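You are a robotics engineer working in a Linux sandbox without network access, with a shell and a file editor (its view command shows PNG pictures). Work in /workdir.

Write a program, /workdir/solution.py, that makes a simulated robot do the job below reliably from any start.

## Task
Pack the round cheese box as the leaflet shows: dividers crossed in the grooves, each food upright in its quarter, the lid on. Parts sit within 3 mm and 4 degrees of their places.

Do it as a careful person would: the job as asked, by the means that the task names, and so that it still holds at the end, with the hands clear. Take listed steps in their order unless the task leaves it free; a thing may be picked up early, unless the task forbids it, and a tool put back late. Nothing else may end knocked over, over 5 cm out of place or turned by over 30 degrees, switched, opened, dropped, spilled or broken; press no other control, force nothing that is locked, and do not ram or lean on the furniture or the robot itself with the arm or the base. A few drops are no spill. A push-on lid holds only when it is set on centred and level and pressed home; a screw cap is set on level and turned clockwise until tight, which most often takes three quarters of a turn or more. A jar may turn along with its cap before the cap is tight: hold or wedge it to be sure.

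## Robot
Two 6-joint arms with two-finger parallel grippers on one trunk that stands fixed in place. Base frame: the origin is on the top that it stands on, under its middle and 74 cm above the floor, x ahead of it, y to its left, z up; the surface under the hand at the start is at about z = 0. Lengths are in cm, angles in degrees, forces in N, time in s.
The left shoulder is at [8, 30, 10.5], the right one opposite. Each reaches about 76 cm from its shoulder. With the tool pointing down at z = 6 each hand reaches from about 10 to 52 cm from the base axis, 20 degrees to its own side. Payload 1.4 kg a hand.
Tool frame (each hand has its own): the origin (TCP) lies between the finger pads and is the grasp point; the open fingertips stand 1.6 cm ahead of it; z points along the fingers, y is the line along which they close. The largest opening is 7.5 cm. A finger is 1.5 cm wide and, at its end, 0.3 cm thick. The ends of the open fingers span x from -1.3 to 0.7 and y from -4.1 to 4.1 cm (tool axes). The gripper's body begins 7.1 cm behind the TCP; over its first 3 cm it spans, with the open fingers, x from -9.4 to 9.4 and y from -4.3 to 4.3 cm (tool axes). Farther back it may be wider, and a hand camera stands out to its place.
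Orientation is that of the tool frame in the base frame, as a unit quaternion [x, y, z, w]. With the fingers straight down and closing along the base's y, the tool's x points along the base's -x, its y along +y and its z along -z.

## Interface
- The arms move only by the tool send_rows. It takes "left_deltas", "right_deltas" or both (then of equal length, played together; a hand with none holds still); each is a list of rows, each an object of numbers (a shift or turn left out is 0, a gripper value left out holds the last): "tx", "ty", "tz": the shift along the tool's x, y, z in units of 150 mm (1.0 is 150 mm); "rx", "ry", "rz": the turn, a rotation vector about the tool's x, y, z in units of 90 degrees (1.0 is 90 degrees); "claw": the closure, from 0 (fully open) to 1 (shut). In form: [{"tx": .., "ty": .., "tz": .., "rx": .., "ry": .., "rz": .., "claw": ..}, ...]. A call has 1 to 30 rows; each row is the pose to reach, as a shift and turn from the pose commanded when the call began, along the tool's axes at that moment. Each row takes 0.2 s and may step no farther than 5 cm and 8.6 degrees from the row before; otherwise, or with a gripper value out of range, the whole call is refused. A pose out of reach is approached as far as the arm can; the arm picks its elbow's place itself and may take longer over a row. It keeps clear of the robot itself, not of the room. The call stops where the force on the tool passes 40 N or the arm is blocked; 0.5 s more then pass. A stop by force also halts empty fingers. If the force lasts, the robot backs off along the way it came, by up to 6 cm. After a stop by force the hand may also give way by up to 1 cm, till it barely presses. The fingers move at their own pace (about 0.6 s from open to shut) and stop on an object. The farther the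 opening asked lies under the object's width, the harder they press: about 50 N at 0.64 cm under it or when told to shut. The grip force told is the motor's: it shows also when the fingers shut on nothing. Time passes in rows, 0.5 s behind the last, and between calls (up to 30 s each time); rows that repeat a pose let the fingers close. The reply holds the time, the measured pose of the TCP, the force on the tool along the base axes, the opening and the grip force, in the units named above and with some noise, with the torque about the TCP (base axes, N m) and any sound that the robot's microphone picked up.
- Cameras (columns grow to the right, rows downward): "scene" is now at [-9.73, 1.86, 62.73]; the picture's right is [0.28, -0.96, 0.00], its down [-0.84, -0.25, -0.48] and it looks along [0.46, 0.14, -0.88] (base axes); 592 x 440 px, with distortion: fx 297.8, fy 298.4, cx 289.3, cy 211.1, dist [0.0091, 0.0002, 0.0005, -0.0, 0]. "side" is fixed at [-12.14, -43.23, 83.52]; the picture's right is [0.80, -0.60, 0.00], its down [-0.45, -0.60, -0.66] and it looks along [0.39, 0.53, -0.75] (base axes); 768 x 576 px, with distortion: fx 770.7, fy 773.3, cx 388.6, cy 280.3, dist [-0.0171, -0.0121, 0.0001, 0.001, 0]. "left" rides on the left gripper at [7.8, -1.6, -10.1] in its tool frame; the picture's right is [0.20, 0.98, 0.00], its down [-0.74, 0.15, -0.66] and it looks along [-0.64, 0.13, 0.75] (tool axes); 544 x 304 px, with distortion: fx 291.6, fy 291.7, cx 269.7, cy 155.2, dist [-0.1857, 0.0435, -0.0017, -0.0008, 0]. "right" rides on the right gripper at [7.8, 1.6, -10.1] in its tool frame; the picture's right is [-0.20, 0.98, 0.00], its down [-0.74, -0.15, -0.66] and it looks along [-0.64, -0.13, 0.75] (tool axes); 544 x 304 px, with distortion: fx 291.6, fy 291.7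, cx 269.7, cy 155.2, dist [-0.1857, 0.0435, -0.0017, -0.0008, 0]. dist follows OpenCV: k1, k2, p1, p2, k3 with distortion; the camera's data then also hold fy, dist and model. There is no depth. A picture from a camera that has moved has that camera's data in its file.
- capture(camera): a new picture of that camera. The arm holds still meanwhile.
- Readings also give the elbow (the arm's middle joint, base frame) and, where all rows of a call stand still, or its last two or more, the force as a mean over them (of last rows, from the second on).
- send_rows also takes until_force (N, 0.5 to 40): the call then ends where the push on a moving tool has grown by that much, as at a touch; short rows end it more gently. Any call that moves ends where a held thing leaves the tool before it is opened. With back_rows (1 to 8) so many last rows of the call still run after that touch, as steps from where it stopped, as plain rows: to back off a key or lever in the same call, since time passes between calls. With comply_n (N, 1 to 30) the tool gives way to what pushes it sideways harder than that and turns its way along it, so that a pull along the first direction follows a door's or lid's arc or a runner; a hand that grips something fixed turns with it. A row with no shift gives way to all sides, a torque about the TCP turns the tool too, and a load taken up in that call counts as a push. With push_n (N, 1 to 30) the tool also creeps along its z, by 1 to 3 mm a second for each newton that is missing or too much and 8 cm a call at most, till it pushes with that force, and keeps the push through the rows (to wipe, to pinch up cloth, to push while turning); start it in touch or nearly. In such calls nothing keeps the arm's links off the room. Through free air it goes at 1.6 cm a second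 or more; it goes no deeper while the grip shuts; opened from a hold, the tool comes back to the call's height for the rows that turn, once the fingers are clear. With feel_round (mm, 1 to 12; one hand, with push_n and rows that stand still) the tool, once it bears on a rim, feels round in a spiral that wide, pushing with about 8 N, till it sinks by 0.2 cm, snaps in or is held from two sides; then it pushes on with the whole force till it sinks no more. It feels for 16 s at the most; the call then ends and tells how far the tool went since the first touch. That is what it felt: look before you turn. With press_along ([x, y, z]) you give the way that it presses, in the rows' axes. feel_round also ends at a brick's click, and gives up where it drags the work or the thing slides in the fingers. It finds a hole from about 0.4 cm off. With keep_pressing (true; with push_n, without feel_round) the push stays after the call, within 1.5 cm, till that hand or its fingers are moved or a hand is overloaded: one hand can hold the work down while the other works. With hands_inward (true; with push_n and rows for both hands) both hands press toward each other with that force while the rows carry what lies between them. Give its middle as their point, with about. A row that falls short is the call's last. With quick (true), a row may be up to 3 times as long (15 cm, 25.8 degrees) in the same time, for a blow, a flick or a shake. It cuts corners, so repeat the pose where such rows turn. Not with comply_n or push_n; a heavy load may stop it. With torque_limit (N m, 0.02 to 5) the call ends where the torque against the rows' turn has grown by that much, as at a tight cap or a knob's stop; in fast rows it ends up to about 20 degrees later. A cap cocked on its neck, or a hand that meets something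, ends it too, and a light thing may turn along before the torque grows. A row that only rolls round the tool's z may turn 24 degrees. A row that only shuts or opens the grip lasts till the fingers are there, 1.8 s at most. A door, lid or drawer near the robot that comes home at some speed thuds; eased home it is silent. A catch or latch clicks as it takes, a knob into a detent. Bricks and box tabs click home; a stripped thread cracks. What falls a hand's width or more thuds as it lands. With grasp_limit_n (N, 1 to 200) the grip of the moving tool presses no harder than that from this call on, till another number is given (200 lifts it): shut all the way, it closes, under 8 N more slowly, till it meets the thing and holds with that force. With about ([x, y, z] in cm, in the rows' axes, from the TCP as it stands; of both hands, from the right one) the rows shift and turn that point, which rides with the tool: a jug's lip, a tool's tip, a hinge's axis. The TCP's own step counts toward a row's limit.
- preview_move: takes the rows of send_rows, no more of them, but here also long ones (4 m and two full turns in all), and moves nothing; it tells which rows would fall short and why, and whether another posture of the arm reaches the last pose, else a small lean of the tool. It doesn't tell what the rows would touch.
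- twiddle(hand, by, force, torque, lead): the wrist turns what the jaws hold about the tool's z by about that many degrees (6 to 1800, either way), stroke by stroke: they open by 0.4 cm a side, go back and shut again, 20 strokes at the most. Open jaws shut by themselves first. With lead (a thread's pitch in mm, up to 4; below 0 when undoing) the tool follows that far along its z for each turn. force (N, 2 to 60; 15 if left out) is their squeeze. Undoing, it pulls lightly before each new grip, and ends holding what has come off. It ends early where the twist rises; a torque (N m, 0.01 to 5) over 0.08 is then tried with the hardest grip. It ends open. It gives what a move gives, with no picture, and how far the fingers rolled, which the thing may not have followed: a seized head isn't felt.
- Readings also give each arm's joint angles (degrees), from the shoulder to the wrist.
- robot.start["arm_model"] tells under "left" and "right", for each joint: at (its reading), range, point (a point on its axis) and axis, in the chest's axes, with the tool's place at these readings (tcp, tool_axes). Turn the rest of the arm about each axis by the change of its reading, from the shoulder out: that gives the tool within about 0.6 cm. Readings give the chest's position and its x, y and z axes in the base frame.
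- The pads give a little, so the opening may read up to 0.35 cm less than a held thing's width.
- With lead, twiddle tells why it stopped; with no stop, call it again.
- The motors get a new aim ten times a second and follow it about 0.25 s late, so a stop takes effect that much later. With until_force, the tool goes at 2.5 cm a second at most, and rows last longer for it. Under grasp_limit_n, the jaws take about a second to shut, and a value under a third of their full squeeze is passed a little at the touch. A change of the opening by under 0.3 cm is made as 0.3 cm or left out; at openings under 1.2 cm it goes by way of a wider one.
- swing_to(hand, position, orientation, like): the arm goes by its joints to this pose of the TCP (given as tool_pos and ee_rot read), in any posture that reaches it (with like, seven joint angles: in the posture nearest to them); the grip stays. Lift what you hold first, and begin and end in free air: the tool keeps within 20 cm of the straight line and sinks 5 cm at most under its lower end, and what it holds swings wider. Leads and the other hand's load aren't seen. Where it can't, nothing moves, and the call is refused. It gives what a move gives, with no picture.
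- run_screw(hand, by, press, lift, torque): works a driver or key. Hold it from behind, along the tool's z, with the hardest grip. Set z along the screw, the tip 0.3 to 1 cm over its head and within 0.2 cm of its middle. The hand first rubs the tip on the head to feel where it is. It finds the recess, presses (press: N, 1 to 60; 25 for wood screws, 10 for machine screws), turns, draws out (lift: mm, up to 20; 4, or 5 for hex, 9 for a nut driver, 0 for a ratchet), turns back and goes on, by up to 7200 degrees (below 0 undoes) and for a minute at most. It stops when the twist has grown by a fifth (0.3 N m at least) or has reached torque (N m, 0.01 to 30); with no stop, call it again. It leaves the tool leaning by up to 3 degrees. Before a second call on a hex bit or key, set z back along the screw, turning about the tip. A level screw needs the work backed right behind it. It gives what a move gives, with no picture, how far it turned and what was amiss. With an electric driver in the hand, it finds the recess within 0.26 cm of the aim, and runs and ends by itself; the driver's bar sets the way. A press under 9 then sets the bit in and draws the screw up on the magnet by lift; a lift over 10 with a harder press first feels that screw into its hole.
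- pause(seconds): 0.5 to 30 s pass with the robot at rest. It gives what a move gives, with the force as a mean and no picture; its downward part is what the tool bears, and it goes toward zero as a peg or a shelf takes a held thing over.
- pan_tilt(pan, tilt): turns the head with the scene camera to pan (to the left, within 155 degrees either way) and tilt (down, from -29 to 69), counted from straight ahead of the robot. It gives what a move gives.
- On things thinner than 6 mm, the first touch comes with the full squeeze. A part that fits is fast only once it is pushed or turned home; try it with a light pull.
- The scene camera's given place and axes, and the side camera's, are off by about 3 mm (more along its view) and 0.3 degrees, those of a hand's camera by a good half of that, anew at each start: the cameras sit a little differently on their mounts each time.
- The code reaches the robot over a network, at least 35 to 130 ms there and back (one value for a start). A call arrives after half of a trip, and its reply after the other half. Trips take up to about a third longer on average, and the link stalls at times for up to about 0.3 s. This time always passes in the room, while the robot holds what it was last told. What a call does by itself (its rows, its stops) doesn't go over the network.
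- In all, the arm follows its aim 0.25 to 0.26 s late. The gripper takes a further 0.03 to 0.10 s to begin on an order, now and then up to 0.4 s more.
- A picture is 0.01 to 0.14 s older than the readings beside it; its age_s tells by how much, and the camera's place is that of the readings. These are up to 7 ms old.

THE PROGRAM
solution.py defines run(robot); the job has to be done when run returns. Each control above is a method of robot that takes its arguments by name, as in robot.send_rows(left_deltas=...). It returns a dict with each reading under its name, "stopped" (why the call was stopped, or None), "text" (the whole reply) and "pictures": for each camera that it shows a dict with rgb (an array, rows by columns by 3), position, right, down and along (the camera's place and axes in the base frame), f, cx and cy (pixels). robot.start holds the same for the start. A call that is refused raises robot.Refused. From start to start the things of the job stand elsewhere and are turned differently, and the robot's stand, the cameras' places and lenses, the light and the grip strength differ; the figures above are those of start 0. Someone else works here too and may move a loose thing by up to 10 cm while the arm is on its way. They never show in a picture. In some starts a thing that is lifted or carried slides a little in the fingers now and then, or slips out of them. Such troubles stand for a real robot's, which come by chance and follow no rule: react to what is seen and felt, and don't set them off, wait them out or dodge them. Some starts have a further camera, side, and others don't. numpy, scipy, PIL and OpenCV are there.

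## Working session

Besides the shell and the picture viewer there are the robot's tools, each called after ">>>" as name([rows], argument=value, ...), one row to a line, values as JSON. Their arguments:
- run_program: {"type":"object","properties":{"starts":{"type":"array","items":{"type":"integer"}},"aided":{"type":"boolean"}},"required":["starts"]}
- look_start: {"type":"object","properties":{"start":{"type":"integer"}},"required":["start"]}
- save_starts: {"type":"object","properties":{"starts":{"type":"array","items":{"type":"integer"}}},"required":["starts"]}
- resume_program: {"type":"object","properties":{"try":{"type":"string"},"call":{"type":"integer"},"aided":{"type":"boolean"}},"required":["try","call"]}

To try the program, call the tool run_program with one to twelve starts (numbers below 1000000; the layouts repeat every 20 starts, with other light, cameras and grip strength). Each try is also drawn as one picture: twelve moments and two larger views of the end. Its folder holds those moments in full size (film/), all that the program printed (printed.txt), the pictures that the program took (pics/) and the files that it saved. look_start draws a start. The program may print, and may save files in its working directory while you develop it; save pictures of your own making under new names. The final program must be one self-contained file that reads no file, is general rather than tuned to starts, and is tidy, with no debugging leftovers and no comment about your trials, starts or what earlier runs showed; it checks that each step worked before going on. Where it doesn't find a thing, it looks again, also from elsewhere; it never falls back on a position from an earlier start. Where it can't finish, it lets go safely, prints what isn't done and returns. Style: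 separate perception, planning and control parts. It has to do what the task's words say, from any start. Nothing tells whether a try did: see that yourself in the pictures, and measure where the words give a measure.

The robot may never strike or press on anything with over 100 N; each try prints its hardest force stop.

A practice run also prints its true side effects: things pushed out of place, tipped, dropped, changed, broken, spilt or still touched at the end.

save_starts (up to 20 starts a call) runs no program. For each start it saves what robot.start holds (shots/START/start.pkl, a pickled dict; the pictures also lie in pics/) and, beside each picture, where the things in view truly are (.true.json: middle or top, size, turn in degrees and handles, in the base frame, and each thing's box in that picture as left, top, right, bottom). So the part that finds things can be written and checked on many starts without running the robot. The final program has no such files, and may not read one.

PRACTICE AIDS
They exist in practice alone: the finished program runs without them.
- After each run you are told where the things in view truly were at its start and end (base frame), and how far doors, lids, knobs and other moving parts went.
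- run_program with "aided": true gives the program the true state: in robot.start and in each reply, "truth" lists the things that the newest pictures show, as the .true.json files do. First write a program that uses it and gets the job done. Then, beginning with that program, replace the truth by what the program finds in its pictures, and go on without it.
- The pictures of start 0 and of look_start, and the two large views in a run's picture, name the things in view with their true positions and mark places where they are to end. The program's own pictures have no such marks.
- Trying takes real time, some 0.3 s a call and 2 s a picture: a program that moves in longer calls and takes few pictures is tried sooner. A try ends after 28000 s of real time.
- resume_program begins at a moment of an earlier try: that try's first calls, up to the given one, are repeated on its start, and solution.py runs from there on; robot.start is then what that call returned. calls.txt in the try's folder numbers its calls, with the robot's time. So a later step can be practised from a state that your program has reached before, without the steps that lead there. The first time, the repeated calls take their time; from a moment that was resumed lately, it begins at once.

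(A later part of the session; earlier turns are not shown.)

```bash
cd /workdir; cat src/p3*.py src/p4*.py
```

```text
# ======================================================================================
# Planning
# ======================================================================================

HEADROOM = 1.4     # of a hand over the things
SAG = 1.4          # by which what it carries may slide down
JOINT_MARGIN = 4
TUCKED = np.array([-30, 85, 80, 0])  # the middle four joints of an arm that is drawn in and up
STEEPEST_GRIP = 55  # from the vertical
STAND_OFF = 7  # from which one hand comes in to take a part from the other
LET_GO = 1.4   # by which that other then opens
SHOVE = 3.3    # how far a divider is pushed along when it lies too close to something

Grasp = namedtuple("Grasp", "hand grip turn kind score")  # kind is the Grips that grip is one of


def other_hand(hand):
    return HANDS[hand == HANDS[0]]


def mast_distance(points):
    """The head's mast stands at the origin and leans back."""
    return np.minimum(drum_distance(points, 7.0, 0, 11),
                      drum_distance(points + np.multiply.outer(points[..., 2], 0.1 * X), 4.0, 0, 70))


def lowest(thing, T):
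    return apply(T, thing.hull())[..., 2].min()


def blend(count):
    """Fractions of a move, easing in and out; the largest step is about 1.5 / count."""
    s = np.arange(1, count + 1) / count
    return s * s * (3 - 2 * s)


def straight(start, end, step):
    """Poses along a straight line, no more than step apart."""
    move = untwist(invert(start) @ end)
    count = int(1.5 * max(np.linalg.norm(move[:3]) / step, np.linalg.norm(move[3:]) / 4)) + 1
    return start @ twist(np.outer(blend(count), move))


class Planner:
    """Chooses poses and routes for the hands, from the belief."""

    def __init__(self, belief):
        self.belief, self.linkages = belief, belief.linkages
        self.random = np.random.default_rng(0)
        self.variety = 0.0  # how freely it departs from the best choice, which may have failed before

    def rest_pose(self, hand):
        """Out of the other arm's way and of the head's view, without swinging out to the right."""
        yaw, reach, height, pitch = (108, 40, 15, 20) if hand == "left" else (0, 24, 30, 50)
        return tool_pose(self.linkages[hand].base + reach * level(yaw) + height * Z, yaw, pitch)

    def nearest_hand(self, point):
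        return min(HANDS, key=lambda hand: np.linalg.norm(point - self.linkages[hand].base))

    def free_height(self, laden=False):
        """The height above which nothing is in the way."""
        belief = self.belief
        tops = [apply(belief.place(thing), thing.hull())[:, 2].max() for thing in belief.things()
                if isinstance(thing, Part) and belief.carrier[thing] not in HANDS]
        return max([Box.height, *tops]) + HEADROOM + SAG * laden

    def distance(self, points, ignore=()):
        belief = self.belief
        return np.minimum.reduce([belief.distance(points, ignore), mast_distance(points),
                                  points[..., 1] - belief.table_end - 2,
                                  *(fixture.distance(points) for fixture in belief.trays + belief.racks)])

    def arm_gap(self, hand, T, other_pose, fingers=finger_edges(MAX_OPENING)[::9]):
        return ball_gap(*self.linkages[hand].balls(T, fingers),
                        *self.linkages[other_hand(hand)].balls(other_pose, fingers))

    def clearance(self, hand, T, opening, ignore=()):
        """The least gap from the arm, its foot left out, to the things that it doesn't hold."""
        centres, radii = self.linkages[hand].balls(T, finger_edges(opening))
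        return (self.distance(centres[..., 1:, :], [*ignore, self.belief.load(hand)]) - radii[1:]).min(-1)

    def freedom(self, hand, T):
        """Positive where the arm can take the true pose T; 1 or more where it can with ease."""
        linkage, reading = self.linkages[hand], self.belief.reading_for(hand, T, rounds=1)
        return np.minimum((linkage.slack(reading) - JOINT_MARGIN) / 12, linkage.self_gap(reading) / 2)

    def strain(self, hand, T):
        """How far the wrist is turned from straight, where the arm is known best."""
        angles = self.linkages[hand].solve(T)[0]
        return np.abs(angles[..., 5]) / 300 + np.abs(angles[..., 4]) / 100

    def opening(self, hand, T, part, width):
        """How wide to open round the part at the tool pose T, sharing the room with its surroundings."""
        plays = np.linspace(*part.play, 8)
        room = [min(play / 2, self.clearance(hand, T, width + play, [part]) + 0.05) for play in plays]
        return width + plays[np.argmax(room)]

    def rate(self, hand, part, place, grips, width):
        """How well the hand can grip or release the part at the place, in each of its turns; -inf if not."""
        T = place @ part.turns() @ grips[..., None, :, :]
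        lifted = raised(T, Box.height + HEADROOM + SAG - lowest(part, place))
        freedom = np.minimum(self.freedom(hand, T), self.freedom(hand, lifted))
        score = np.full(freedom.shape, -np.inf)
        able = (freedom > 0) & (-T[..., 2, 2] > np.cos(np.radians(STEEPEST_GRIP)))
        if able.any():
            T = T[able]
            gap = self.clearance(hand, T, width + part.play[0], [part])
            shut = self.distance(apply(T, finger_edges(width + 0.1)[::3]), [part]).min(-1)
            apart = self.arm_gap(hand, np.array([T, lifted[able]]), self.rest_pose(other_hand(hand))).min(0)
            rating = (2 * np.minimum(gap / 0.5, 1) + 0.5 * np.minimum(gap, 1.5) + np.minimum(freedom[able], 1)
                      - self.strain(hand, T) + self.variety * self.random.random(len(T)))
            score[able] = np.where((np.minimum(gap, shut) > -0.1) & (apart > 2.5), rating, -np.inf)
        return score

    def best_grasp(self, part, start, kinds, onward):
        """The best grip of these kinds with either hand, or None; onward(hand) rates what is to follow."""
        options = []
        for hand, grips in product(HANDS, kinds):
            scores = grips.merits[:, None] + self.rate(hand, part, start, grips.poses, grips.width) + onward(hand)
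            k, turn = np.unravel_index(scores.argmax(), scores.shape)
            if np.isfinite(scores[k, turn]):
                options.append(Grasp(hand, grips.poses[k], part.turns()[turn], grips, scores[k, turn]))
        return max(options, default=None, key=lambda grasp: grasp.score)

    def grasp(self, part, start, goal):
        """The best way to take the part from the start to the goal with one grip, or None."""
        grips = part.grips()
        return self.best_grasp(part, start, [grips],
                               lambda hand: self.rate(hand, part, goal, grips.poses, grips.width).max(1)[:, None])

    def rescue(self, part, goal):
        """The best way to pick the part up at all, or None; rather with the hand that is far from the goal."""
        start, last = self.belief.place(part), self.nearest_hand(goal[:3, 3])
        kinds = [part.grips(), *(part.rescue_grips() if tilt_of(start) > 30 else ())]
        return self.best_grasp(part, start, kinds, lambda hand: 1.5 * (hand != last))

    def shove(self, divider):
        """The touch from which to push a lying divider along, towards more room and easier reach; or None."""
        start = self.belief.place(divider)
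        hulls = apply(start @ divider.turns() @ pose(p=-SHOVE * X), divider.hull())
        hulls[..., 2] = np.maximum(hulls[..., 2], 0.8)
        room = np.minimum(self.distance(hulls, [divider]), 1)
        reach = np.min([np.linalg.norm(hulls.mean(1) - self.linkages[hand].base, axis=1) for hand in HANDS], 0)
        prospects = 2 * room.min(1) + 2 * room.mean(1) - np.abs(reach - 30) / 5
        return self.best_grasp(divider, start, [divider.touches()], lambda hand: prospects)

    def turn_for(self, part, goal):
        """The best of its equal turns in which to bring the held part to the goal, or None."""
        hand = self.belief.carrier[part]
        scores = self.rate(hand, part, goal, self.belief.relative(hand, part), self.belief.opening[hand])
        return part.turns()[scores.argmax()] if np.isfinite(scores.max()) else None

    def relay(self, part, goal, origin, spots):
        """Where to stand the held part for another grip to take it on: where it came from, or on a spot; or None."""
        ring = spots[:, None] + 2 * Z + np.vstack([spokes(12) * (part.radius + 1), spokes(6) * part.radius / 2])
        spots = spots[self.distance(ring, [part]).min(1) > 1.5]
        reach = np.max([np.linalg.norm(spots - self.linkages[hand].base, axis=1) for hand in HANDS], 0)
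        places = list(pose(p=spots[np.argsort(reach)][:40:5]))
        if tilt_of(origin) < 1 and origin[2, 3] < Box.floor:
            places.insert(0, origin)
        return next((place for place in places
                     if self.turn_for(part, place) is not None and self.grasp(part, place, goal)), None)

    def hand_gap(self, hand, T, opening):
        """How far the hand keeps from the other one, shut or letting go, when it is at T in that one's tool frame."""
        other = other_hand(hand)
        gaps = [ball_gap(*self.linkages[hand].housing(T), *self.linkages[other].housing(np.eye(4))) - 2]
        for span in self.belief.opening[other] + np.array([0, LET_GO]):
            gaps += [finger_distance(apply(T, finger_edges(opening)), span).min(-1),
                     finger_distance(apply(invert(T), finger_edges(span)), opening).min(-1)]
        return np.minimum.reduce(gaps)

    def meeting_room(self, giver, offers, takes):
        """Positive where the giver can hold its load out at the offer, and the other hand come in to the take."""
        taker, load = other_hand(giver), self.belief.load(giver)
        low = apply(offers @ self.belief.relative(load, giver), load.hull())[..., 2].min(-1)
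        margins = [low - self.free_height(laden=True), self.arm_gap(taker, offers @ takes, offers, NO_POINTS) - 2.2]
        for hand, T in ((giver, offers), (taker, offers @ takes)):
            centres, radii = self.linkages[hand].balls(T)
            margins += [2 * self.freedom(hand, T) - 1, 2 * self.freedom(hand, T @ pose(p=-STAND_OFF * Z)) - 1,
                        (self.distance(centres[:, 1:], [load]) - radii[1:]).min(-1) - 2.2]
        return np.minimum.reduce(margins)

    def best_meeting(self, giver, takes, merits):
        """The best offer and the index of its take, by sampling ever closer round the best so far; or None."""
        count, random = 1500, self.random
        spots = random.uniform((20, -12, 11), (44, 12, 24), (count, 3))
        yaw, pitch, roll = random.uniform((-110, -20, -100), (110, 70, 100), (count, 3)).T
        offers = tool_pose(spots, heading(spots - self.linkages[giver].base) + yaw, pitch, roll)
        choice = random.integers(len(takes), size=count)
        for spread in (1, 0.8, 0.6, 0.45, 0.3, 0.2, 0):
            room = self.meeting_room(giver, offers, takes[choice])
            strain = self.strain(giver, offers) + self.strain(other_hand(giver), offers @ takes[choice])
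            scores = 8 * np.minimum(room, 0.2) + np.minimum(room, 1.5) + merits[choice] - strain - offers[:, 2, 3] / 10
            best = np.argsort(-scores)[:60]
            offers, choice, room = offers[np.tile(best, 20)], choice[np.tile(best, 20)], room[best[0]]
            offers[60:] = offers[60:] @ twist(spread * random.normal(0, (3, 3, 3, 18, 18, 18), (1140, 6)))
            choice[700:] = random.integers(len(takes), size=500)
        return (offers[0], choice[0]) if room > 0 else None

    def meeting(self, part, goal):
        """Where to hold out the part, and the grasp with which the other hand takes it on towards the goal."""
        giver, turns = self.belief.carrier[part], part.turns()
        taker = other_hand(giver)
        for rescuing, grips in enumerate([part.grips(), *part.rescue_grips()]):
            takes = self.belief.relative(part, giver) @ turns @ grips.poses[:, None]
            gap = self.hand_gap(taker, takes, grips.width + part.play[1])
            onward = self.rate(taker, part, goal, grips.poses, grips.width).max(1)
            if rescuing or part.stands:
                onward = np.maximum(onward, -2)
            merits = (grips.merits + onward)[:, None] + 2 * np.minimum(gap, 1.2)
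            able = (gap > 0.3) & np.isfinite(merits)
            found = able.any() and self.best_meeting(giver, takes[able], merits[able])
            if found:
                k, turn = np.argwhere(able)[found[1]]
                return found[0], Grasp(taker, grips.poses[k], turns[turn], grips, merits[k, turn])
        raise Setback(f"the {part.name} can't be brought to its place")

    def viewpoint(self, hand, target, distance, turn, pitch):
        """A tool pose whose camera sees the target beside the fingers, as near to the wish as may be; or None.

        turn is the wished heading of the view, counted from that of the target from the arm's base.
        The other hand is left room to come down.
        """
        linkage = self.linkages[hand]
        yaw = heading(target - linkage.base) + turn
        yaws, pitches, distances = grid(yaw + np.arange(-100.0, 101, 10), pitch + np.arange(-15.0, 21, 5),
                                        distance * np.array([0.9, 1, 1.12, 1.25, 1.4]))
        T = tool_pose((0, 0, 0), yaws, pitches)
        camera = T @ linkage.mount
        T[:, :3, 3] = target - camera[:, :3, 3] - distances[:, None] * (camera[:, :3, :3] @ unit(Z - 0.24 * Y))
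        cost = (np.abs(yaws - yaw) / 40 + np.abs(pitches - pitch) / 20 + 4 * np.abs(distances / distance - 1)
                + self.variety * self.random.random(len(T)))
        able = (self.freedom(hand, T) > 0.4) & (T[:, 2, 3] > self.free_height() + TIP[2])
        T, cost = T[able], cost[able]
        links, sizes = linkage.links(T)
        share = np.linspace(0.1, 1, 7)
        sight = (T @ linkage.mount)[:, None, :3, 3] * (1 - share[:, None]) + np.outer(share, target)
        other_poses = raised(self.belief.tool(other_hand(hand)), np.array([[0], [-4], [-8]]))
        able = ((self.clearance(hand, T, MAX_OPENING) > 1.5) & (self.arm_gap(hand, T, other_poses).min(0) > 3.5)
                & (ball_gap(sight, share * distance / 4, links[:, Linkage.UPPER_ARM], sizes[Linkage.UPPER_ARM]) > 0))
        return T[able][cost[able].argmin()] if able.any() else None

    def shortfall(self, hand, readings):
        """By how much a path keeps less room than it should; near its ends, it only has to gain room."""
        belief, linkage, load = self.belief, self.linkages[hand], self.belief.load(hand)
        T = belief.tool(hand, reading=readings)
        margins = [self.clearance(hand, T, belief.opening[hand]) - 1.2,
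                   self.arm_gap(hand, T, belief.tool(other_hand(hand))) - 3,
                   (linkage.slack(readings) - JOINT_MARGIN) / 3, 2 * (linkage.self_gap(readings) - 0.5)]
        if load:
            hull = apply(T @ belief.relative(load, hand), load.hull())
            margins.append(self.distance(hull, [load]).min(-1) - 1.2 - SAG)
        gain = 0.1 * np.r_[0, np.linalg.norm(np.diff(T[:, :3, 3], axis=0), axis=1).cumsum()]
        return sum((np.minimum(np.minimum(m[0] + gain, m[-1] + gain[-1] - gain), 0) - m).max().clip(0) for m in margins)

    def route(self, hand, start, end, step):
        """Poses to command from the start to the end: the joints turn evenly, with the least detour that is clear."""
        linkage, samples = self.linkages[hand], np.linspace(0, 1, 31)
        turns = linkage.solve(end)[0] - linkage.solve(start)[0]
        halfway = linkage.turned(start, turns / 2)
        sizes = np.r_[0, np.geomspace(1.5, 16, 60)][:, None]
        shifts = sizes * unit(self.random.standard_normal((len(sizes), 3)) + 1.5 * Z)
        angles = linkage.solve(halfway)[0]
        tucks = np.outer(np.linspace(0.3, 1.3, 6), np.r_[0, TUCKED - angles[1:5], 0])
        detours = np.vstack([linkage.solve(pose(p=shifts) @ halfway)[0] - angles, tucks])

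        def path(s, detour):
            return linkage.turned(start, np.outer(s, turns) + np.outer(np.sin(np.pi * s), detour))

        least, best = 1.3, None
        for detour in np.roll(detours, -int(15 * self.variety), 0):
            short = self.shortfall(hand, path(samples, detour))
            if short < least - 0.1:
                least, best = short, detour
            if least < 0.15:
                break
        if best is None:
            raise NoRoute(f"there is no clear route for the {hand} hand")
        T = path(samples, best)
        moves = np.linalg.norm(untwist(invert(T[:-1]) @ T[1:]).reshape(-1, 2, 3), axis=-1)
        return path(blend(int(1.5 * len(moves) * (moves / (step, 7)).max()) + 2), best)


# ======================================================================================
# Control
# ======================================================================================

class Arm:
    """Moves one hand to true poses, by way of the belief's calibration."""

    STIFFNESS = 6    # N per cm
    LEAST_FELT = 16  # N; the joints' friction hides smaller forces
    MOST_LAG = 1.0   # degrees by which a joint trails its command in free air
    NEAR_ENOUGH = (1.2, 1.2, 1.2, 4, 4, 4)  # to a pose that is out of reach

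    def __init__(self, robot, belief, planner, hand):
        self.robot, self.belief, self.planner, self.hand = robot, belief, planner, hand
        self.linkage = belief.linkages[hand]
        self.aim = belief.reading[hand]  # the pose last commanded
        self.trim = np.zeros(6)          # by how much the joints have trailed their command, beyond friction
        self.span = 0.0                  # the width of what it last closed on

    @property
    def pose(self):
        return self.belief.tool(self.hand)

    @property
    def opening(self):
        return self.belief.opening[self.hand]

    def joints(self, T=None):
        return self.linkage.solve(self.belief.reading[self.hand] if T is None else T)[0]

    def send(self, aims, opening=None, **options):
        """Command up to 30 poses; any stop but that at an awaited touch is a setback."""
        rows = [dict(zip(("tx", "ty", "tz", "rx", "ry", "rz"), move.tolist()))
                for move in untwist(invert(self.aim) @ aims) / (15, 15, 15, 90, 90, 90)]
        if opening is not None:
            rows[0]["claw"] = float(np.clip(1 - opening / MAX_OPENING, 0, 1))
        try:
            reply = self.robot.send_rows(**{self.hand + "_deltas": rows}, **options)
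        except self.robot.Refused as refusal:
            raise Setback(f"a move of the {self.hand} hand was refused: {refusal}") from None
        for hand in HANDS:
            self.belief.note_reading(hand, read_tool(reply, hand))
            self.belief.opening[hand] = reply[hand + "_grip_width"]
        reading, stopped = self.belief.reading[self.hand], reply["stopped"]
        if stopped and "as much as was asked" in stopped:
            move = untwist(invert(self.aim) @ aims[-1])
            progress = dot((invert(self.aim) @ reading)[:3, 3], unit(move[:3])) + 0.3
            self.aim = self.aim @ twist(move * progress / np.linalg.norm(move[:3]))
            return
        short = stopped or "out of reach" in reply["text"]
        self.aim = reading if short else aims[-1]
        if stopped or (np.abs(untwist(invert(self.aim) @ aims[-1])) > self.NEAR_ENOUGH).any():
            raise Setback(f"the {self.hand} hand was stopped: {stopped or 'out of reach'}")

    @staticmethod
    def drag(turns):
        """By how much friction keeps the joints behind their command after these turns."""
        return 0.25 * np.tanh(turns / 0.4)

    def aim_for(self, target):
        reading = self.belief.reading_for(self.hand, target)
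        return self.linkage.turned(reading, self.trim + self.drag(self.joints(reading) - self.joints()))

    def follow(self, aims, **options):
        """Move through free air; what the arm then trails beyond its friction is made up for from now on."""
        before = self.joints()
        for part in np.array_split(np.concatenate([aims, aims[-1:]]), len(aims) // 30 + 1):
            self.send(part, **options)
        lag = self.joints(self.aim) - self.joints() - self.drag(self.joints() - before)
        self.trim = np.clip(0.7 * self.trim + 0.3 * lag, -1.5, 1.5)

    def catch_up(self):
        """After a stop the robot's command is only roughly known; in free air the readings tell it again."""
        lag = self.joints(self.aim) - self.joints()
        self.aim = self.linkage.turned(self.aim, np.clip(lag, -self.MOST_LAG, self.MOST_LAG) - lag)
        self.trim = np.clip(self.trim, -self.MOST_LAG, self.MOST_LAG)

    def travel(self, target, **options):
        """Go a long way, round whatever is in between."""
        step = 2.6 if self.belief.load(self.hand) else 3.8
        self.follow(self.planner.route(self.hand, self.aim, self.aim_for(target), step), **options)
        self.catch_up()

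    def slide(self, target, step=1.5, **options):
        """Go in a straight line."""
        self.follow(straight(self.aim, self.aim_for(target), step), **options)

    def miss(self, target):
        """How far it is from the target, in one figure; height matters less."""
        shift, turn = self.pose[:3, 3] - target[:3, 3], untwist(invert(self.pose) @ target)[3:]
        return max(np.linalg.norm(shift * (1, 1, 0.4)), np.linalg.norm(turn) / 8)

    def settle(self, target, tolerance):
        """Work the arm against its friction until it is at the target."""
        trim = self.trim
        for _ in range(7):
            if self.miss(target) < tolerance:
                return
            self.slide(target, 1.0)
        self.trim = trim

    def push(self, target, force):
        """Go straight to the target and so far below it that the soft arm bears on it with this force."""
        aim = self.aim_for(raised(target, -force / self.STIFFNESS))
        self.send(straight(self.aim, aim, 0.5)[:30], until_force=max(force, self.LEAST_FELT))

    def rise(self, height):
        if height > 0.3:
            self.slide(raised(self.pose, height))
            self.catch_up()

    def back_off(self):
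        """Open a little, and draw back along the fingers."""
        self.open(self.opening + LET_GO)
        self.slide(self.pose @ pose(p=-STAND_OFF * Z))

    def open(self, opening):
        self.send(np.array([self.aim] * 2), opening)

    def close(self, width, force):
        """Shut the fingers; tells whether they have come to rest on something of this width."""
        self.span = width
        try:
            self.send(np.array([self.aim] * 7), 0, grasp_limit_n=force)
            for _ in range(3):
                before = self.opening
                self.send(self.aim[None])
                if abs(self.opening - before) < 0.06:
                    break
        except Setback:
            return False
        return self.holds()

    def holds(self):
        return max(self.span - 0.6, 0.15) < self.opening < self.span + 0.3
```

```bash
cd /workdir; sed -n 1,330p src/p5*.py
```

```text
# ======================================================================================
# The job
# ======================================================================================

GRIPPED = np.array([0.06, 0.3, 0.04, 1.5, 0.4, 1.5])     # how far the fingers move a part as they close
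SET_DOWN = np.array([0.1, 0.1, 0.12, 1, 1, 0.5])         # and as they open
IN_GROOVES = np.array([0.07, 0.04, 0.1, 0.3, 0.3, 0.3])  # how far a divider may be off its seat when let go
DROP = 0.2  # from which a food is let go, so that the floor doesn't hinder its placing
ATTEMPTS = 14


class Job:
    def __init__(self, robot):
        self.belief = Belief(robot.start, {hand: Linkage(robot.start, hand) for hand in HANDS})
        self.vision, self.planner = Vision(robot, self.belief), Planner(self.belief)
        self.arms = {hand: Arm(robot, self.belief, self.planner, hand) for hand in HANDS}
        self.box, self.leaflet, self.parts = Box(), Leaflet(), leaflet_steps()
        self.dividers, self.foods, self.lid = self.parts[:2], self.parts[2:-1], self.parts[-1]
        self.calibrated = set()  # hands that have had a good look at the box
        self.box_place = None    # where the box stood when it was last found
        self.doubtful = set()    # parts that were lost and have been found again only from afar
        self.origins = {}        # where each part was last picked up

    # ---- looking

    def leeway(self, thing):
        """How far the thing may have shifted unnoticed."""
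        if self.belief.carrier[thing] in HANDS:
            return SLIPPED
        return WEDGED if self.belief.carrier[thing] is self.box and thing not in self.foods else NUDGED

    def read(self, view, *subjects, doubt=1.0):
        """Update all that the picture shows; tells for each subject whether it was seen."""
        belief, seen = self.belief, {}
        others = [thing for thing in belief.things()
                  if thing not in (*subjects, self.leaflet, *self.doubtful) and belief.carrier[thing] not in HANDS]
        for thing in sorted([*others, *subjects], key=lambda thing: thing is not self.box):
            seen[thing] = self.vision.observe(view, thing, self.leeway(thing) * doubt * (thing in subjects))
            if seen[thing] is False and thing in subjects:
                seen[thing] = self.vision.observe(view, thing, 3 * self.leeway(thing)) or False
        if np.linalg.norm(belief.middle(self.box) - self.box_place) > MOVED:
            self.doubt_grooves()
            raise Setback("the box has been moved")
        return [seen[thing] for thing in subjects]

    def doubt_grooves(self):
        """The box is in a new place and may have been turned too, so its grooves have to be found anew."""
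        self.box.grooves_known, self.box_place = False, self.belief.middle(self.box)
        self.calibrated.clear()

    def look(self, camera, *subjects, **options):
        return self.read(self.vision.capture(camera), *subjects, **options)

    def expect(self, camera, *subjects, **options):
        """Take a picture, which must not deny any of the subjects."""
        view = self.vision.capture(camera)
        for thing, seen in zip(subjects, self.read(view, *subjects, **options)):
            if seen is False and self.belief.carrier[thing] not in HANDS:
                self.belief.forget(thing)
                raise Setback(f"the {thing.name} is not where it was expected")
        return view

    def check_room(self, view, point):
        """Make sure that no food has been moved to where the fingers are going."""
        for food in self.foods:
            stands_loose = self.belief.carrier[food] is None and food not in self.doubtful
            if stands_loose and self.vision.intrudes(view, food, point):
                self.belief.forget(food)
                raise Setback(f"the {food.name} has been moved")

    def face(self, hand, target, distance, turn=0, pitch=25):
        """Bring an empty hand's camera to bear on the target; False if that can't be done."""
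        viewpoint = None if self.belief.load(hand) else self.planner.viewpoint(hand, target, distance, turn, pitch)
        if viewpoint is not None:
            with suppress(NoRoute):
                self.arms[hand].travel(viewpoint, opening=MAX_OPENING)
                return True
        return False

    def rest(self, hand):
        arm, target = self.arms[hand], self.planner.rest_pose(hand)
        if np.linalg.norm(arm.pose[:3, 3] - target[:3, 3]) > 4:
            arm.travel(target)

    def vantages(self):
        """Pictures of the table: from the head, then from the hands as they go over it."""
        for hand in HANDS:
            self.rest(hand)
        yield self.vision.overview()
        for hand, bearings in (("left", (60, 20, -20, -55)), ("right", (15, 45))):
            for bearing in bearings:
                if self.face(hand, self.belief.linkages[hand].base + 30 * level(bearing), 32):
                    yield self.vision.capture(hand)
                    yield self.vision.capture("scene")
            self.rest(hand)

    def missing(self):
        return [thing for thing in (self.box, self.leaflet, *self.parts)
                if thing in self.belief.lost or thing not in self.belief.carrier]

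    def find(self, view, thing):
        """Look for a missing thing where it last rested, and then everywhere."""
        belief, vision = self.belief, self.vision
        seen_before, dropped = thing in belief.carrier, thing in belief.dropped
        if seen_before and not dropped and vision.observe(view, thing, self.leeway(thing)):
            belief.lost.discard(thing)
        elif seen_before and thing in self.parts:
            T = vision.locate([view], thing, vision.spots(thing))
            if T is not None and vision.adopt(view, thing, T):
                self.doubtful.add(thing)
        elif vision.discover(view, thing, vision.spots(thing)) and thing is self.box:
            self.doubt_grooves()

    def survey(self):
        """Search for the missing things, and check that the loose ones are where they were."""
        belief = self.belief
        unchecked = [thing for thing in belief.things() if belief.carrier[thing] is None]
        for view in self.vantages():
            for thing in self.missing():
                self.find(view, thing)
            while unchecked:
                thing = unchecked.pop()
                if self.vision.observe(view, thing) is False:
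                    belief.forget(thing)
                    self.find(view, thing)
            if not self.missing():
                return
        raise Setback("not to be seen: " + ", ".join(thing.name for thing in self.missing()))

    def calibrate(self, hand):
        """Let the hand look at the box from a few sides, which tells the errors of its readings."""
        self.rest(other_hand(hand))
        aligned, doubt = False, 0 if self.calibrated else 45
        for turn, pitch, distance in ((0, 22, 27), (40, 15, 23), (-40, 25, 24)):
            if self.face(hand, self.belief.middle(self.box), distance, turn, pitch):
                aligned = aligned or self.vision.find_grooves(self.vision.capture(hand), self.box, doubt)
                self.expect(hand, self.box)
        if not aligned:
            raise Setback("the grooves of the box are not to be seen")
        self.calibrated.add(hand)

    def examine(self, part):
        """Tell from several sides how a part has come to rest, and check that from one more."""
        belief, vision = self.belief, self.vision
        middle = belief.middle(part)
        hand = self.planner.nearest_hand(middle)
        self.rest(other_hand(hand))
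        views = []
        for camera, turn in (("scene", None), (hand, -70), (hand, 70), (hand, 35), (hand, -25)):
            if camera == "scene" or self.face(hand, middle, 26, turn, 15 - abs(turn) / 7):
                views.append(vision.capture(camera))
                self.read(views[-1])
        T = vision.locate(views, part, vision.spots(part, middle, 6))
        vision.tried.setdefault(part, []).append((middle, 0.25 if T is None else 0.05))
        if T is not None and vision.adopt(views[-1], part, T):
            if part in self.dividers:
                vision.find_notch(views, part)
            self.face(hand, belief.middle(part), 16 + part.radius, 20, 25)
            if self.look(hand, part)[0]:
                self.doubtful.discard(part)
                if part in self.dividers:
                    vision.lay_flat(part)
                return
        belief.forget(part)
        raise Setback(f"the {part.name} is not where it seemed to be")

    def inspect(self):
        """Look at the foods in the box from several sides."""
        hand = self.planner.nearest_hand(self.belief.middle(self.box))
        foods = unseen = [food for food in self.foods if self.is_in_box(food)]
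        self.rest(other_hand(hand))
        for turn in (70, 0, -70):
            if self.face(hand, self.belief.middle(self.box) + Z, 21, turn, 5):
                box_seen, *seen = self.look(hand, self.box, *foods)
                if box_seen is False:
                    raise Setback("the box is not where it was expected")
                unseen = [food for food, sight in zip(foods, seen) if food in unseen and not sight]
        for food in unseen:
            self.belief.forget(food)
        if unseen:
            raise Setback("not in its quarter: " + ", ".join(food.name for food in unseen))

    def confirm(self, hand, part):
        """Look from a corner of the cross whether a divider or the lid is home."""
        T = self.belief.place(self.box)
        corner = heading(T[:, 0]) + 45 - heading(T[:3, 3] - self.belief.linkages[hand].base)
        self.face(hand, T[:3, 3], 28, wrap(corner, 90))
        self.expect(hand, self.box, part)
        if not self.fits(part):
            raise Setback(f"the {part.name} is not home")

    def seat(self, part):
        return self.belief.place(self.box) @ part.seat

    def misfit(self, part):
        """How far the part is from its seat: sideways, in height and in degrees."""
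        T = invert(part.seat) @ self.belief.relative(part, self.box)
        turn = abs(wrap(heading(T[:, 0]), part.symmetry)) if part.symmetry else 0
        lean = np.degrees(np.arctan2(np.hypot(*T[:2, 2] * part.lean), T[2, 2]))
        return np.array([np.hypot(*T[:2, 3]), T[2, 3], np.hypot(lean, turn)])

    def fits(self, part, allowance=1.0):
        return (self.misfit(part) < allowance * np.array(part.tolerance)).all()

    def is_in_box(self, part):
        return part in self.belief.things() and self.belief.carrier[part] is self.box

    def is_packed(self, part, allowance=1.0):
        return self.is_in_box(part) and self.fits(part, allowance)

    # ---- taking and releasing a part

    def transfer(self, part, carrier, sigma):
        self.belief.hand_over(part, carrier, sigma)
        self.belief.dropped.discard(part)
        self.belief.lost_along.pop(part, None)
        self.vision.tried.pop(part, None)
        self.box.filled = {divider.yaw for divider in self.dividers if self.is_in_box(divider)}

    def take(self, part, grasp, back, far):
        """Close in on the part from this far in the direction back, looking on the way, and grip it."""
        belief, arm, hand = self.belief, self.arms[grasp.hand], grasp.hand
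        belief.hand_over(part, belief.carrier[part], turn=grasp.turn)

        def target(distance=0.0):
            return pose(p=distance * back) @ belief.place(part) @ grasp.grip

        def shortfall():
            return dot(arm.pose[:3, 3] - target()[:3, 3], back)

        width, squeeze, sway = grasp.kind.width, grasp.kind.squeeze, grasp.kind.sway
        near = ((apply(belief.place(part), part.hull()) - apply(target(), TIP[None])) @ back).max() + 0.9
        arm.travel(target(far), opening=MAX_OPENING)
        self.check_room(self.expect(hand, part), target()[:3, 3])
        opening = self.planner.opening(hand, target(), part, width)
        arm.slide(target(near), opening=opening)
        self.expect(hand, part, doubt=0.2)
        arm.settle(target(near), (opening - width) / 8)
        arm.slide(target(), 0.8)
        if shortfall() < 0.9:
            arm.settle(target(), grasp.kind.tolerance)
        if shortfall() > 0.6 or not arm.close(width, squeeze):
            arm.open(opening)
            if belief.carrier[part] not in HANDS:
                belief.forget(part)
            raise Setback(f"the fingers did not get hold of the {part.name}")
        self.transfer(part, hand, GRIPPED + (0, 0, 0, sway, 0, 0))
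        slid = twist(untwist(belief.relative(part, hand) @ grasp.grip) * (1, 0, 1, 0, 1, 0))
        belief.constrain(part, hand, slid, [FREE, 0.02, FREE, sway, FREE, 0.25], grasp.grip)

    def shove(self, divider):
        """Push a lying divider along by one end, so that the fingers may get round it."""
        touch = self.planner.shove(divider)
        if touch is not None:
            arm, frame = self.arms[touch.hand], self.belief.place(divider) @ touch.turn
            T = frame @ touch.grip
            self.rest(other_hand(touch.hand))
            arm.travel(raised(T, self.planner.free_height()), opening=touch.kind.width + divider.play[0])
            arm.slide(raised(T, 1))
            arm.settle(raised(T, 1), 0.15)
            arm.slide(T, 0.5)
            arm.slide(pose(p=-(SHOVE + 0.5) * frame[:3, 0]) @ T, 0.6)
            self.lift(touch.hand)

    def pick(self, part):
        """Grip the part where it rests, if possible in a way that also does for its seat."""
        belief, planner = self.belief, self.planner
        if part in self.doubtful:
            self.examine(part)
        self.origins[part] = origin = belief.place(part)
        belief.racks = belief.racks or [Rack(belief.place(divider)) for divider in self.dividers]
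        grasp = planner.grasp(part, origin, self.seat(part)) or planner.rescue(part, self.seat(part))
        if grasp is None:
            self.doubtful.add(part)
            if part in self.dividers:
                self.shove(part)
            raise Setback(f"no hand could get at the {part.name}")
        self.rest(other_hand(grasp.hand))
        T = origin @ grasp.turn @ grasp.grip
        back = unit(Z - T[2, 1] * T[:3, 1])
        self.take(part, grasp, back, (planner.free_height() + 0.5 - apply(T, TIP[None])[0, 2]) / back[2])

    def lift(self, hand):
        """Rise until the hand and its load are above the things."""
        arm, load = self.arms[hand], self.belief.load(hand)
        low = apply(arm.pose, finger_edges(arm.opening))[:, 2].min()
        if load:
            low = min(low, lowest(load, self.belief.place(load)) - SAG)
        arm.rise(self.planner.free_height() - low)

    def check_hold(self, part, *also):
        """Make sure that the part is still held, and see how it sits in the fingers."""
        hand = self.belief.carrier[part]
        if not self.arms[hand].holds():
            raise Setback(f"the {part.name} slipped out")
        self.expect(hand, *also, part)

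    def is_held_well(self, part):
        return apply(self.belief.relative(self.belief.carrier[part], part), TIP[None])[0, 2] < part.height - 0.6

    def holder(self, part):
        return self.arms[self.belief.carrier[part]]

    def tool_over(self, part, goal, height=0.0):
        """The tool pose that brings the held part to this height over the goal."""
        return raised(goal @ self.belief.relative(self.belief.carrier[part], part), height)

    def carry(self, part, goal, *also):
        height = self.planner.free_height(laden=True) - lowest(part, goal)
        self.holder(part).travel(self.tool_over(part, goal, height))
        self.check_hold(part, *also)

    def let_go(self, part, carrier):
        arm = self.holder(part)
        opening = self.planner.opening(arm.hand, arm.pose, part, arm.span)
        self.transfer(part, carrier, SET_DOWN)
        arm.open(opening)
        self.lift(arm.hand)

    def stand(self, part, carrier, floor):
        """Release the part, which comes to stand upright on a floor of this height."""
        self.let_go(part, carrier)
        T = self.belief.relative(part, carrier)
        upright = pose(about(Z, heading(T[:, 0])), (*T[:2, 3], floor))
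        self.belief.constrain(part, carrier, upright, [FREE, FREE, 0.02, 0.15, 0.15, FREE])

    def set_aside(self, part, place):
        arm, goal = self.holder(part), place @ self.planner.turn_for(part, place)
        self.carry(part, goal)
        arm.slide(self.tool_over(part, goal, DROP), 0.8)
```

```bash
cd /workdir; sed -n 331,560p src/p5*.py
```

```text
        arm.settle(self.tool_over(part, goal, DROP), 0.15)
        self.stand(part, None, place[2, 3])

    def pass_on(self, part):
        """Hand the part to the other hand, in the air."""
        giver = self.holder(part)
        offer, grasp = self.planner.meeting(part, self.seat(part))
        giver.travel(offer)
        self.check_hold(part)
        self.belief.unsettle(part, GRIPPED)
        self.take(part, grasp, -(self.belief.place(part) @ grasp.turn @ grasp.grip)[:3, 2], STAND_OFF)
        giver.back_off()

    # ---- seating a part

    def place_food(self, food, turn):
        arm, above = self.holder(food), Box.height - 0.2
        self.carry(food, self.seat(food) @ turn, self.box)
        arm.slide(self.tool_over(food, self.seat(food) @ turn, above))
        arm.settle(self.tool_over(food, self.seat(food) @ turn, above), 0.15)
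        self.check_hold(food, self.box)
        self.set_food(food, turn)

    def set_food(self, food, turn):
        """Stand the held food on its seat, from over its quarter or from within it."""
        arm = self.holder(food)
        arm.slide(self.tool_over(food, self.seat(food) @ turn, 0.6), 1.0)
        self.look(arm.hand, self.box)
        arm.settle(self.tool_over(food, self.seat(food) @ turn, DROP), 0.06)
        self.stand(food, self.box, Box.floor)
        self.look(arm.hand, self.box, food)

    def line_up(self, part, turn, witness="scene"):
        """Hold a divider or the lid exactly over its seat, just short of entering."""
        arm = self.holder(part)

        def target():
            return self.tool_over(part, self.seat(part) @ turn, part.entry - part.seat[2, 3] + 0.5)

        arm.slide(target())
        self.check_hold(part, self.box)
        self.look(witness, self.box, part)
        arm.settle(target(), 0.07)
        if arm.miss(target()) > 0.35:
            raise Setback(f"the {part.name} could not be lined up")

    def witness(self, divider):
        """A camera that sees the held divider from the side, as that of the holding hand does not."""
        belief, hand = self.belief, other_hand(self.belief.carrier[divider])
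        middle, normal = belief.middle(divider), belief.place(divider)[:3, 1]
        if abs(unit(belief.head[:3, 3] - middle) @ normal) > 0.35 and self.look("scene", divider)[0]:
            return "scene"
        broadside = wrap(heading(normal) - heading(middle - belief.linkages[hand].base), 180)
        return hand if self.face(hand, middle - 3 * Z, 28, broadside, 35) else "scene"

    def enter(self, divider, turn, witness):
        """Lower the divider until its corners are in the grooves; False if it catches."""
        entry = divider.entry - Box.floor
        self.belief.unsettle(divider, SLIPPED)
        self.look(witness, self.box, divider)
        self.line_up(divider, turn, witness)
        self.holder(divider).slide(self.tool_over(divider, self.seat(divider) @ turn, entry - 1), 0.5)
        self.check_hold(divider, self.box)
        self.look(witness, self.box, divider)
        _, height, angle = self.misfit(divider)
        return height < entry - 0.5 and angle < 2.5

    def place_divider(self, divider, turn):
        arm = self.holder(divider)
        self.carry(divider, self.seat(divider) @ turn, self.box)
        self.expect("scene", self.box)
        witness = self.witness(divider)
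        for force in (5, 8, 12):
            if self.enter(divider, turn, witness):
                arm.push(self.tool_over(divider, self.seat(divider) @ turn), force)
                self.look(arm.hand, self.box, divider)
            if self.misfit(divider)[1] < divider.height / 4:
                self.let_go(divider, self.box)
                self.belief.put(divider, divider.seat, IN_GROOVES, self.box)
                self.rest(other_hand(arm.hand))
                self.confirm(arm.hand, divider)
                self.belief.put(divider, divider.seat, IN_GROOVES, self.box)
                return
            self.lift(arm.hand)
        raise Setback(f"the {divider.name} did not go into its grooves")

    def lid_is_on(self):
        return (self.misfit(self.lid) < (self.lid.tolerance[0], 0.6, 3)).all()

    def place_lid(self, lid, turn):
        self.carry(lid, self.seat(lid) @ turn, self.box)
        self.expect("scene", self.box)
        for force in (20, 25, 30):
            self.line_up(lid, turn)
            self.press_lid(self.tool_over(lid, self.seat(lid) @ turn), force)
            if self.lid_is_on():
                self.leave_lid()
                return
        raise Setback("the lid did not go on")

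    def press_lid(self, home, force):
        arm = self.holder(self.lid)
        arm.push(home, force)
        self.look(arm.hand, self.lid)

    def leave_lid(self):
        hand = self.belief.carrier[self.lid]
        self.let_go(self.lid, self.box)
        self.confirm(hand, self.lid)

    def pack(self, part):
        """Bring the part to its seat; where one grip won't do, by way of a tray or of the other hand."""
        belief, planner = self.belief, self.planner
        place = self.place_food if part in self.foods else self.place_lid if part is self.lid else self.place_divider
        for _ in range(4):
            if belief.carrier[part] not in HANDS:
                self.pick(part)
            if part is self.lid and self.lid_is_on():
                self.press_lid(raised(self.holder(part).pose, -self.misfit(part)[1]), 32)
                return self.leave_lid()
            if part in self.foods and self.fits(part, 3):
                return self.set_food(part, pose(about(Z, heading(belief.relative(part, self.box)[:, 0]))))
            self.lift(belief.carrier[part])
            self.rest(other_hand(belief.carrier[part]))
            self.check_hold(part)
            if part in self.dividers:
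                self.look("scene", part)
            turn = planner.turn_for(part, self.seat(part))
            if turn is not None and (self.is_held_well(part) or not part.stands):
                return place(part, turn)
            spot = None
            if part.stands:
                spot = planner.relay(part, self.seat(part), self.origins[part], self.vision.bare_spots(part))
            if spot is None:
                self.pass_on(part)
            else:
                self.set_aside(part, spot)
        raise Setback(f"the {part.name} can't be brought to its place")

    def pack_food(self, food):
        """Pack the food, and once more if it is then seen to be off its place."""
        for allowance in (0.6, 0.8, 1.0):
            self.pack(food)
            self.inspect()
            if self.fits(food, allowance):
                return
        raise Setback(f"the {food.name} is off its place")

    # ---- the whole job

    def next_part(self):
        """The part in hand, or else the first that isn't packed; None when all are."""
        held = [part for part in self.parts if self.belief.carrier[part] in HANDS]
        return next(iter(held or [part for part in self.parts if not self.is_packed(part)]), None)

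    def withdraw(self):
        """Take both hands away from whatever they were doing, and note what they have lost."""
        belief = self.belief
        for hand, arm in self.arms.items():
            if belief.load(hand) and not arm.holds():
                belief.forget(belief.load(hand))
        for hand, arm in self.arms.items():
            if not belief.load(hand) and np.linalg.norm(belief.relative(hand, other_hand(hand))[:3, 3]) < STAND_OFF + 1:
                arm.back_off()
            if not (belief.load(hand) is self.lid and self.lid_is_on()):
                with suppress(Setback):
                    self.lift(hand)

    def work(self):
        """Do whatever is still to be done."""
        self.withdraw()
        if self.missing() or not any(self.belief.load(hand) for hand in HANDS):
            self.survey()
        for hand in reversed(HANDS):
            if not (hand in self.calibrated or self.belief.load(hand) or self.is_in_box(self.lid)):
                self.calibrate(hand)
        while part := self.next_part():
            if part in self.foods:
                self.pack_food(part)
            else:
                self.pack(part)
            self.planner.variety = 0
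        for hand in HANDS:
            self.rest(hand)
        self.expect("scene", self.lid)

    def give_up(self):
        """Put back whatever is held, lowering it until it touches, and tell what is left undone."""
        undone = [part.name for part in self.parts if not self.is_packed(part, 1.2)]
        print("Not done:", ", ".join(undone) or "the last check")
        for hand, arm in self.arms.items():
            load = self.belief.load(hand)
            if load:
                with suppress(Setback):
                    self.lift(hand)
                    self.carry(load, self.origins[load])
                with suppress(Setback):
                    arm.push(raised(arm.pose, TRAY_FLOOR - lowest(load, self.belief.place(load))), 3)
                with suppress(Setback):
                    self.let_go(load, None)
            with suppress(Setback):
                self.lift(hand)
                self.rest(hand)

    def run(self):
        with suppress(Setback):
            for arm in self.arms.values():
                yaw = tool_angles(arm.pose)[0]
                arm.slide(tool_pose(arm.pose[:3, 3] - 14 * level(yaw) + 2 * Z, yaw, 10), 3)
        for _ in range(ATTEMPTS):
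            try:
                self.work()
                return
            except (Setback, ArithmeticError, LookupError, ValueError) as setback:
                print(f"Setback: {setback}")
                self.planner.variety = min(self.planner.variety + 0.3, 1.2)
        self.give_up()


def run(robot):
    Job(robot).run()
```

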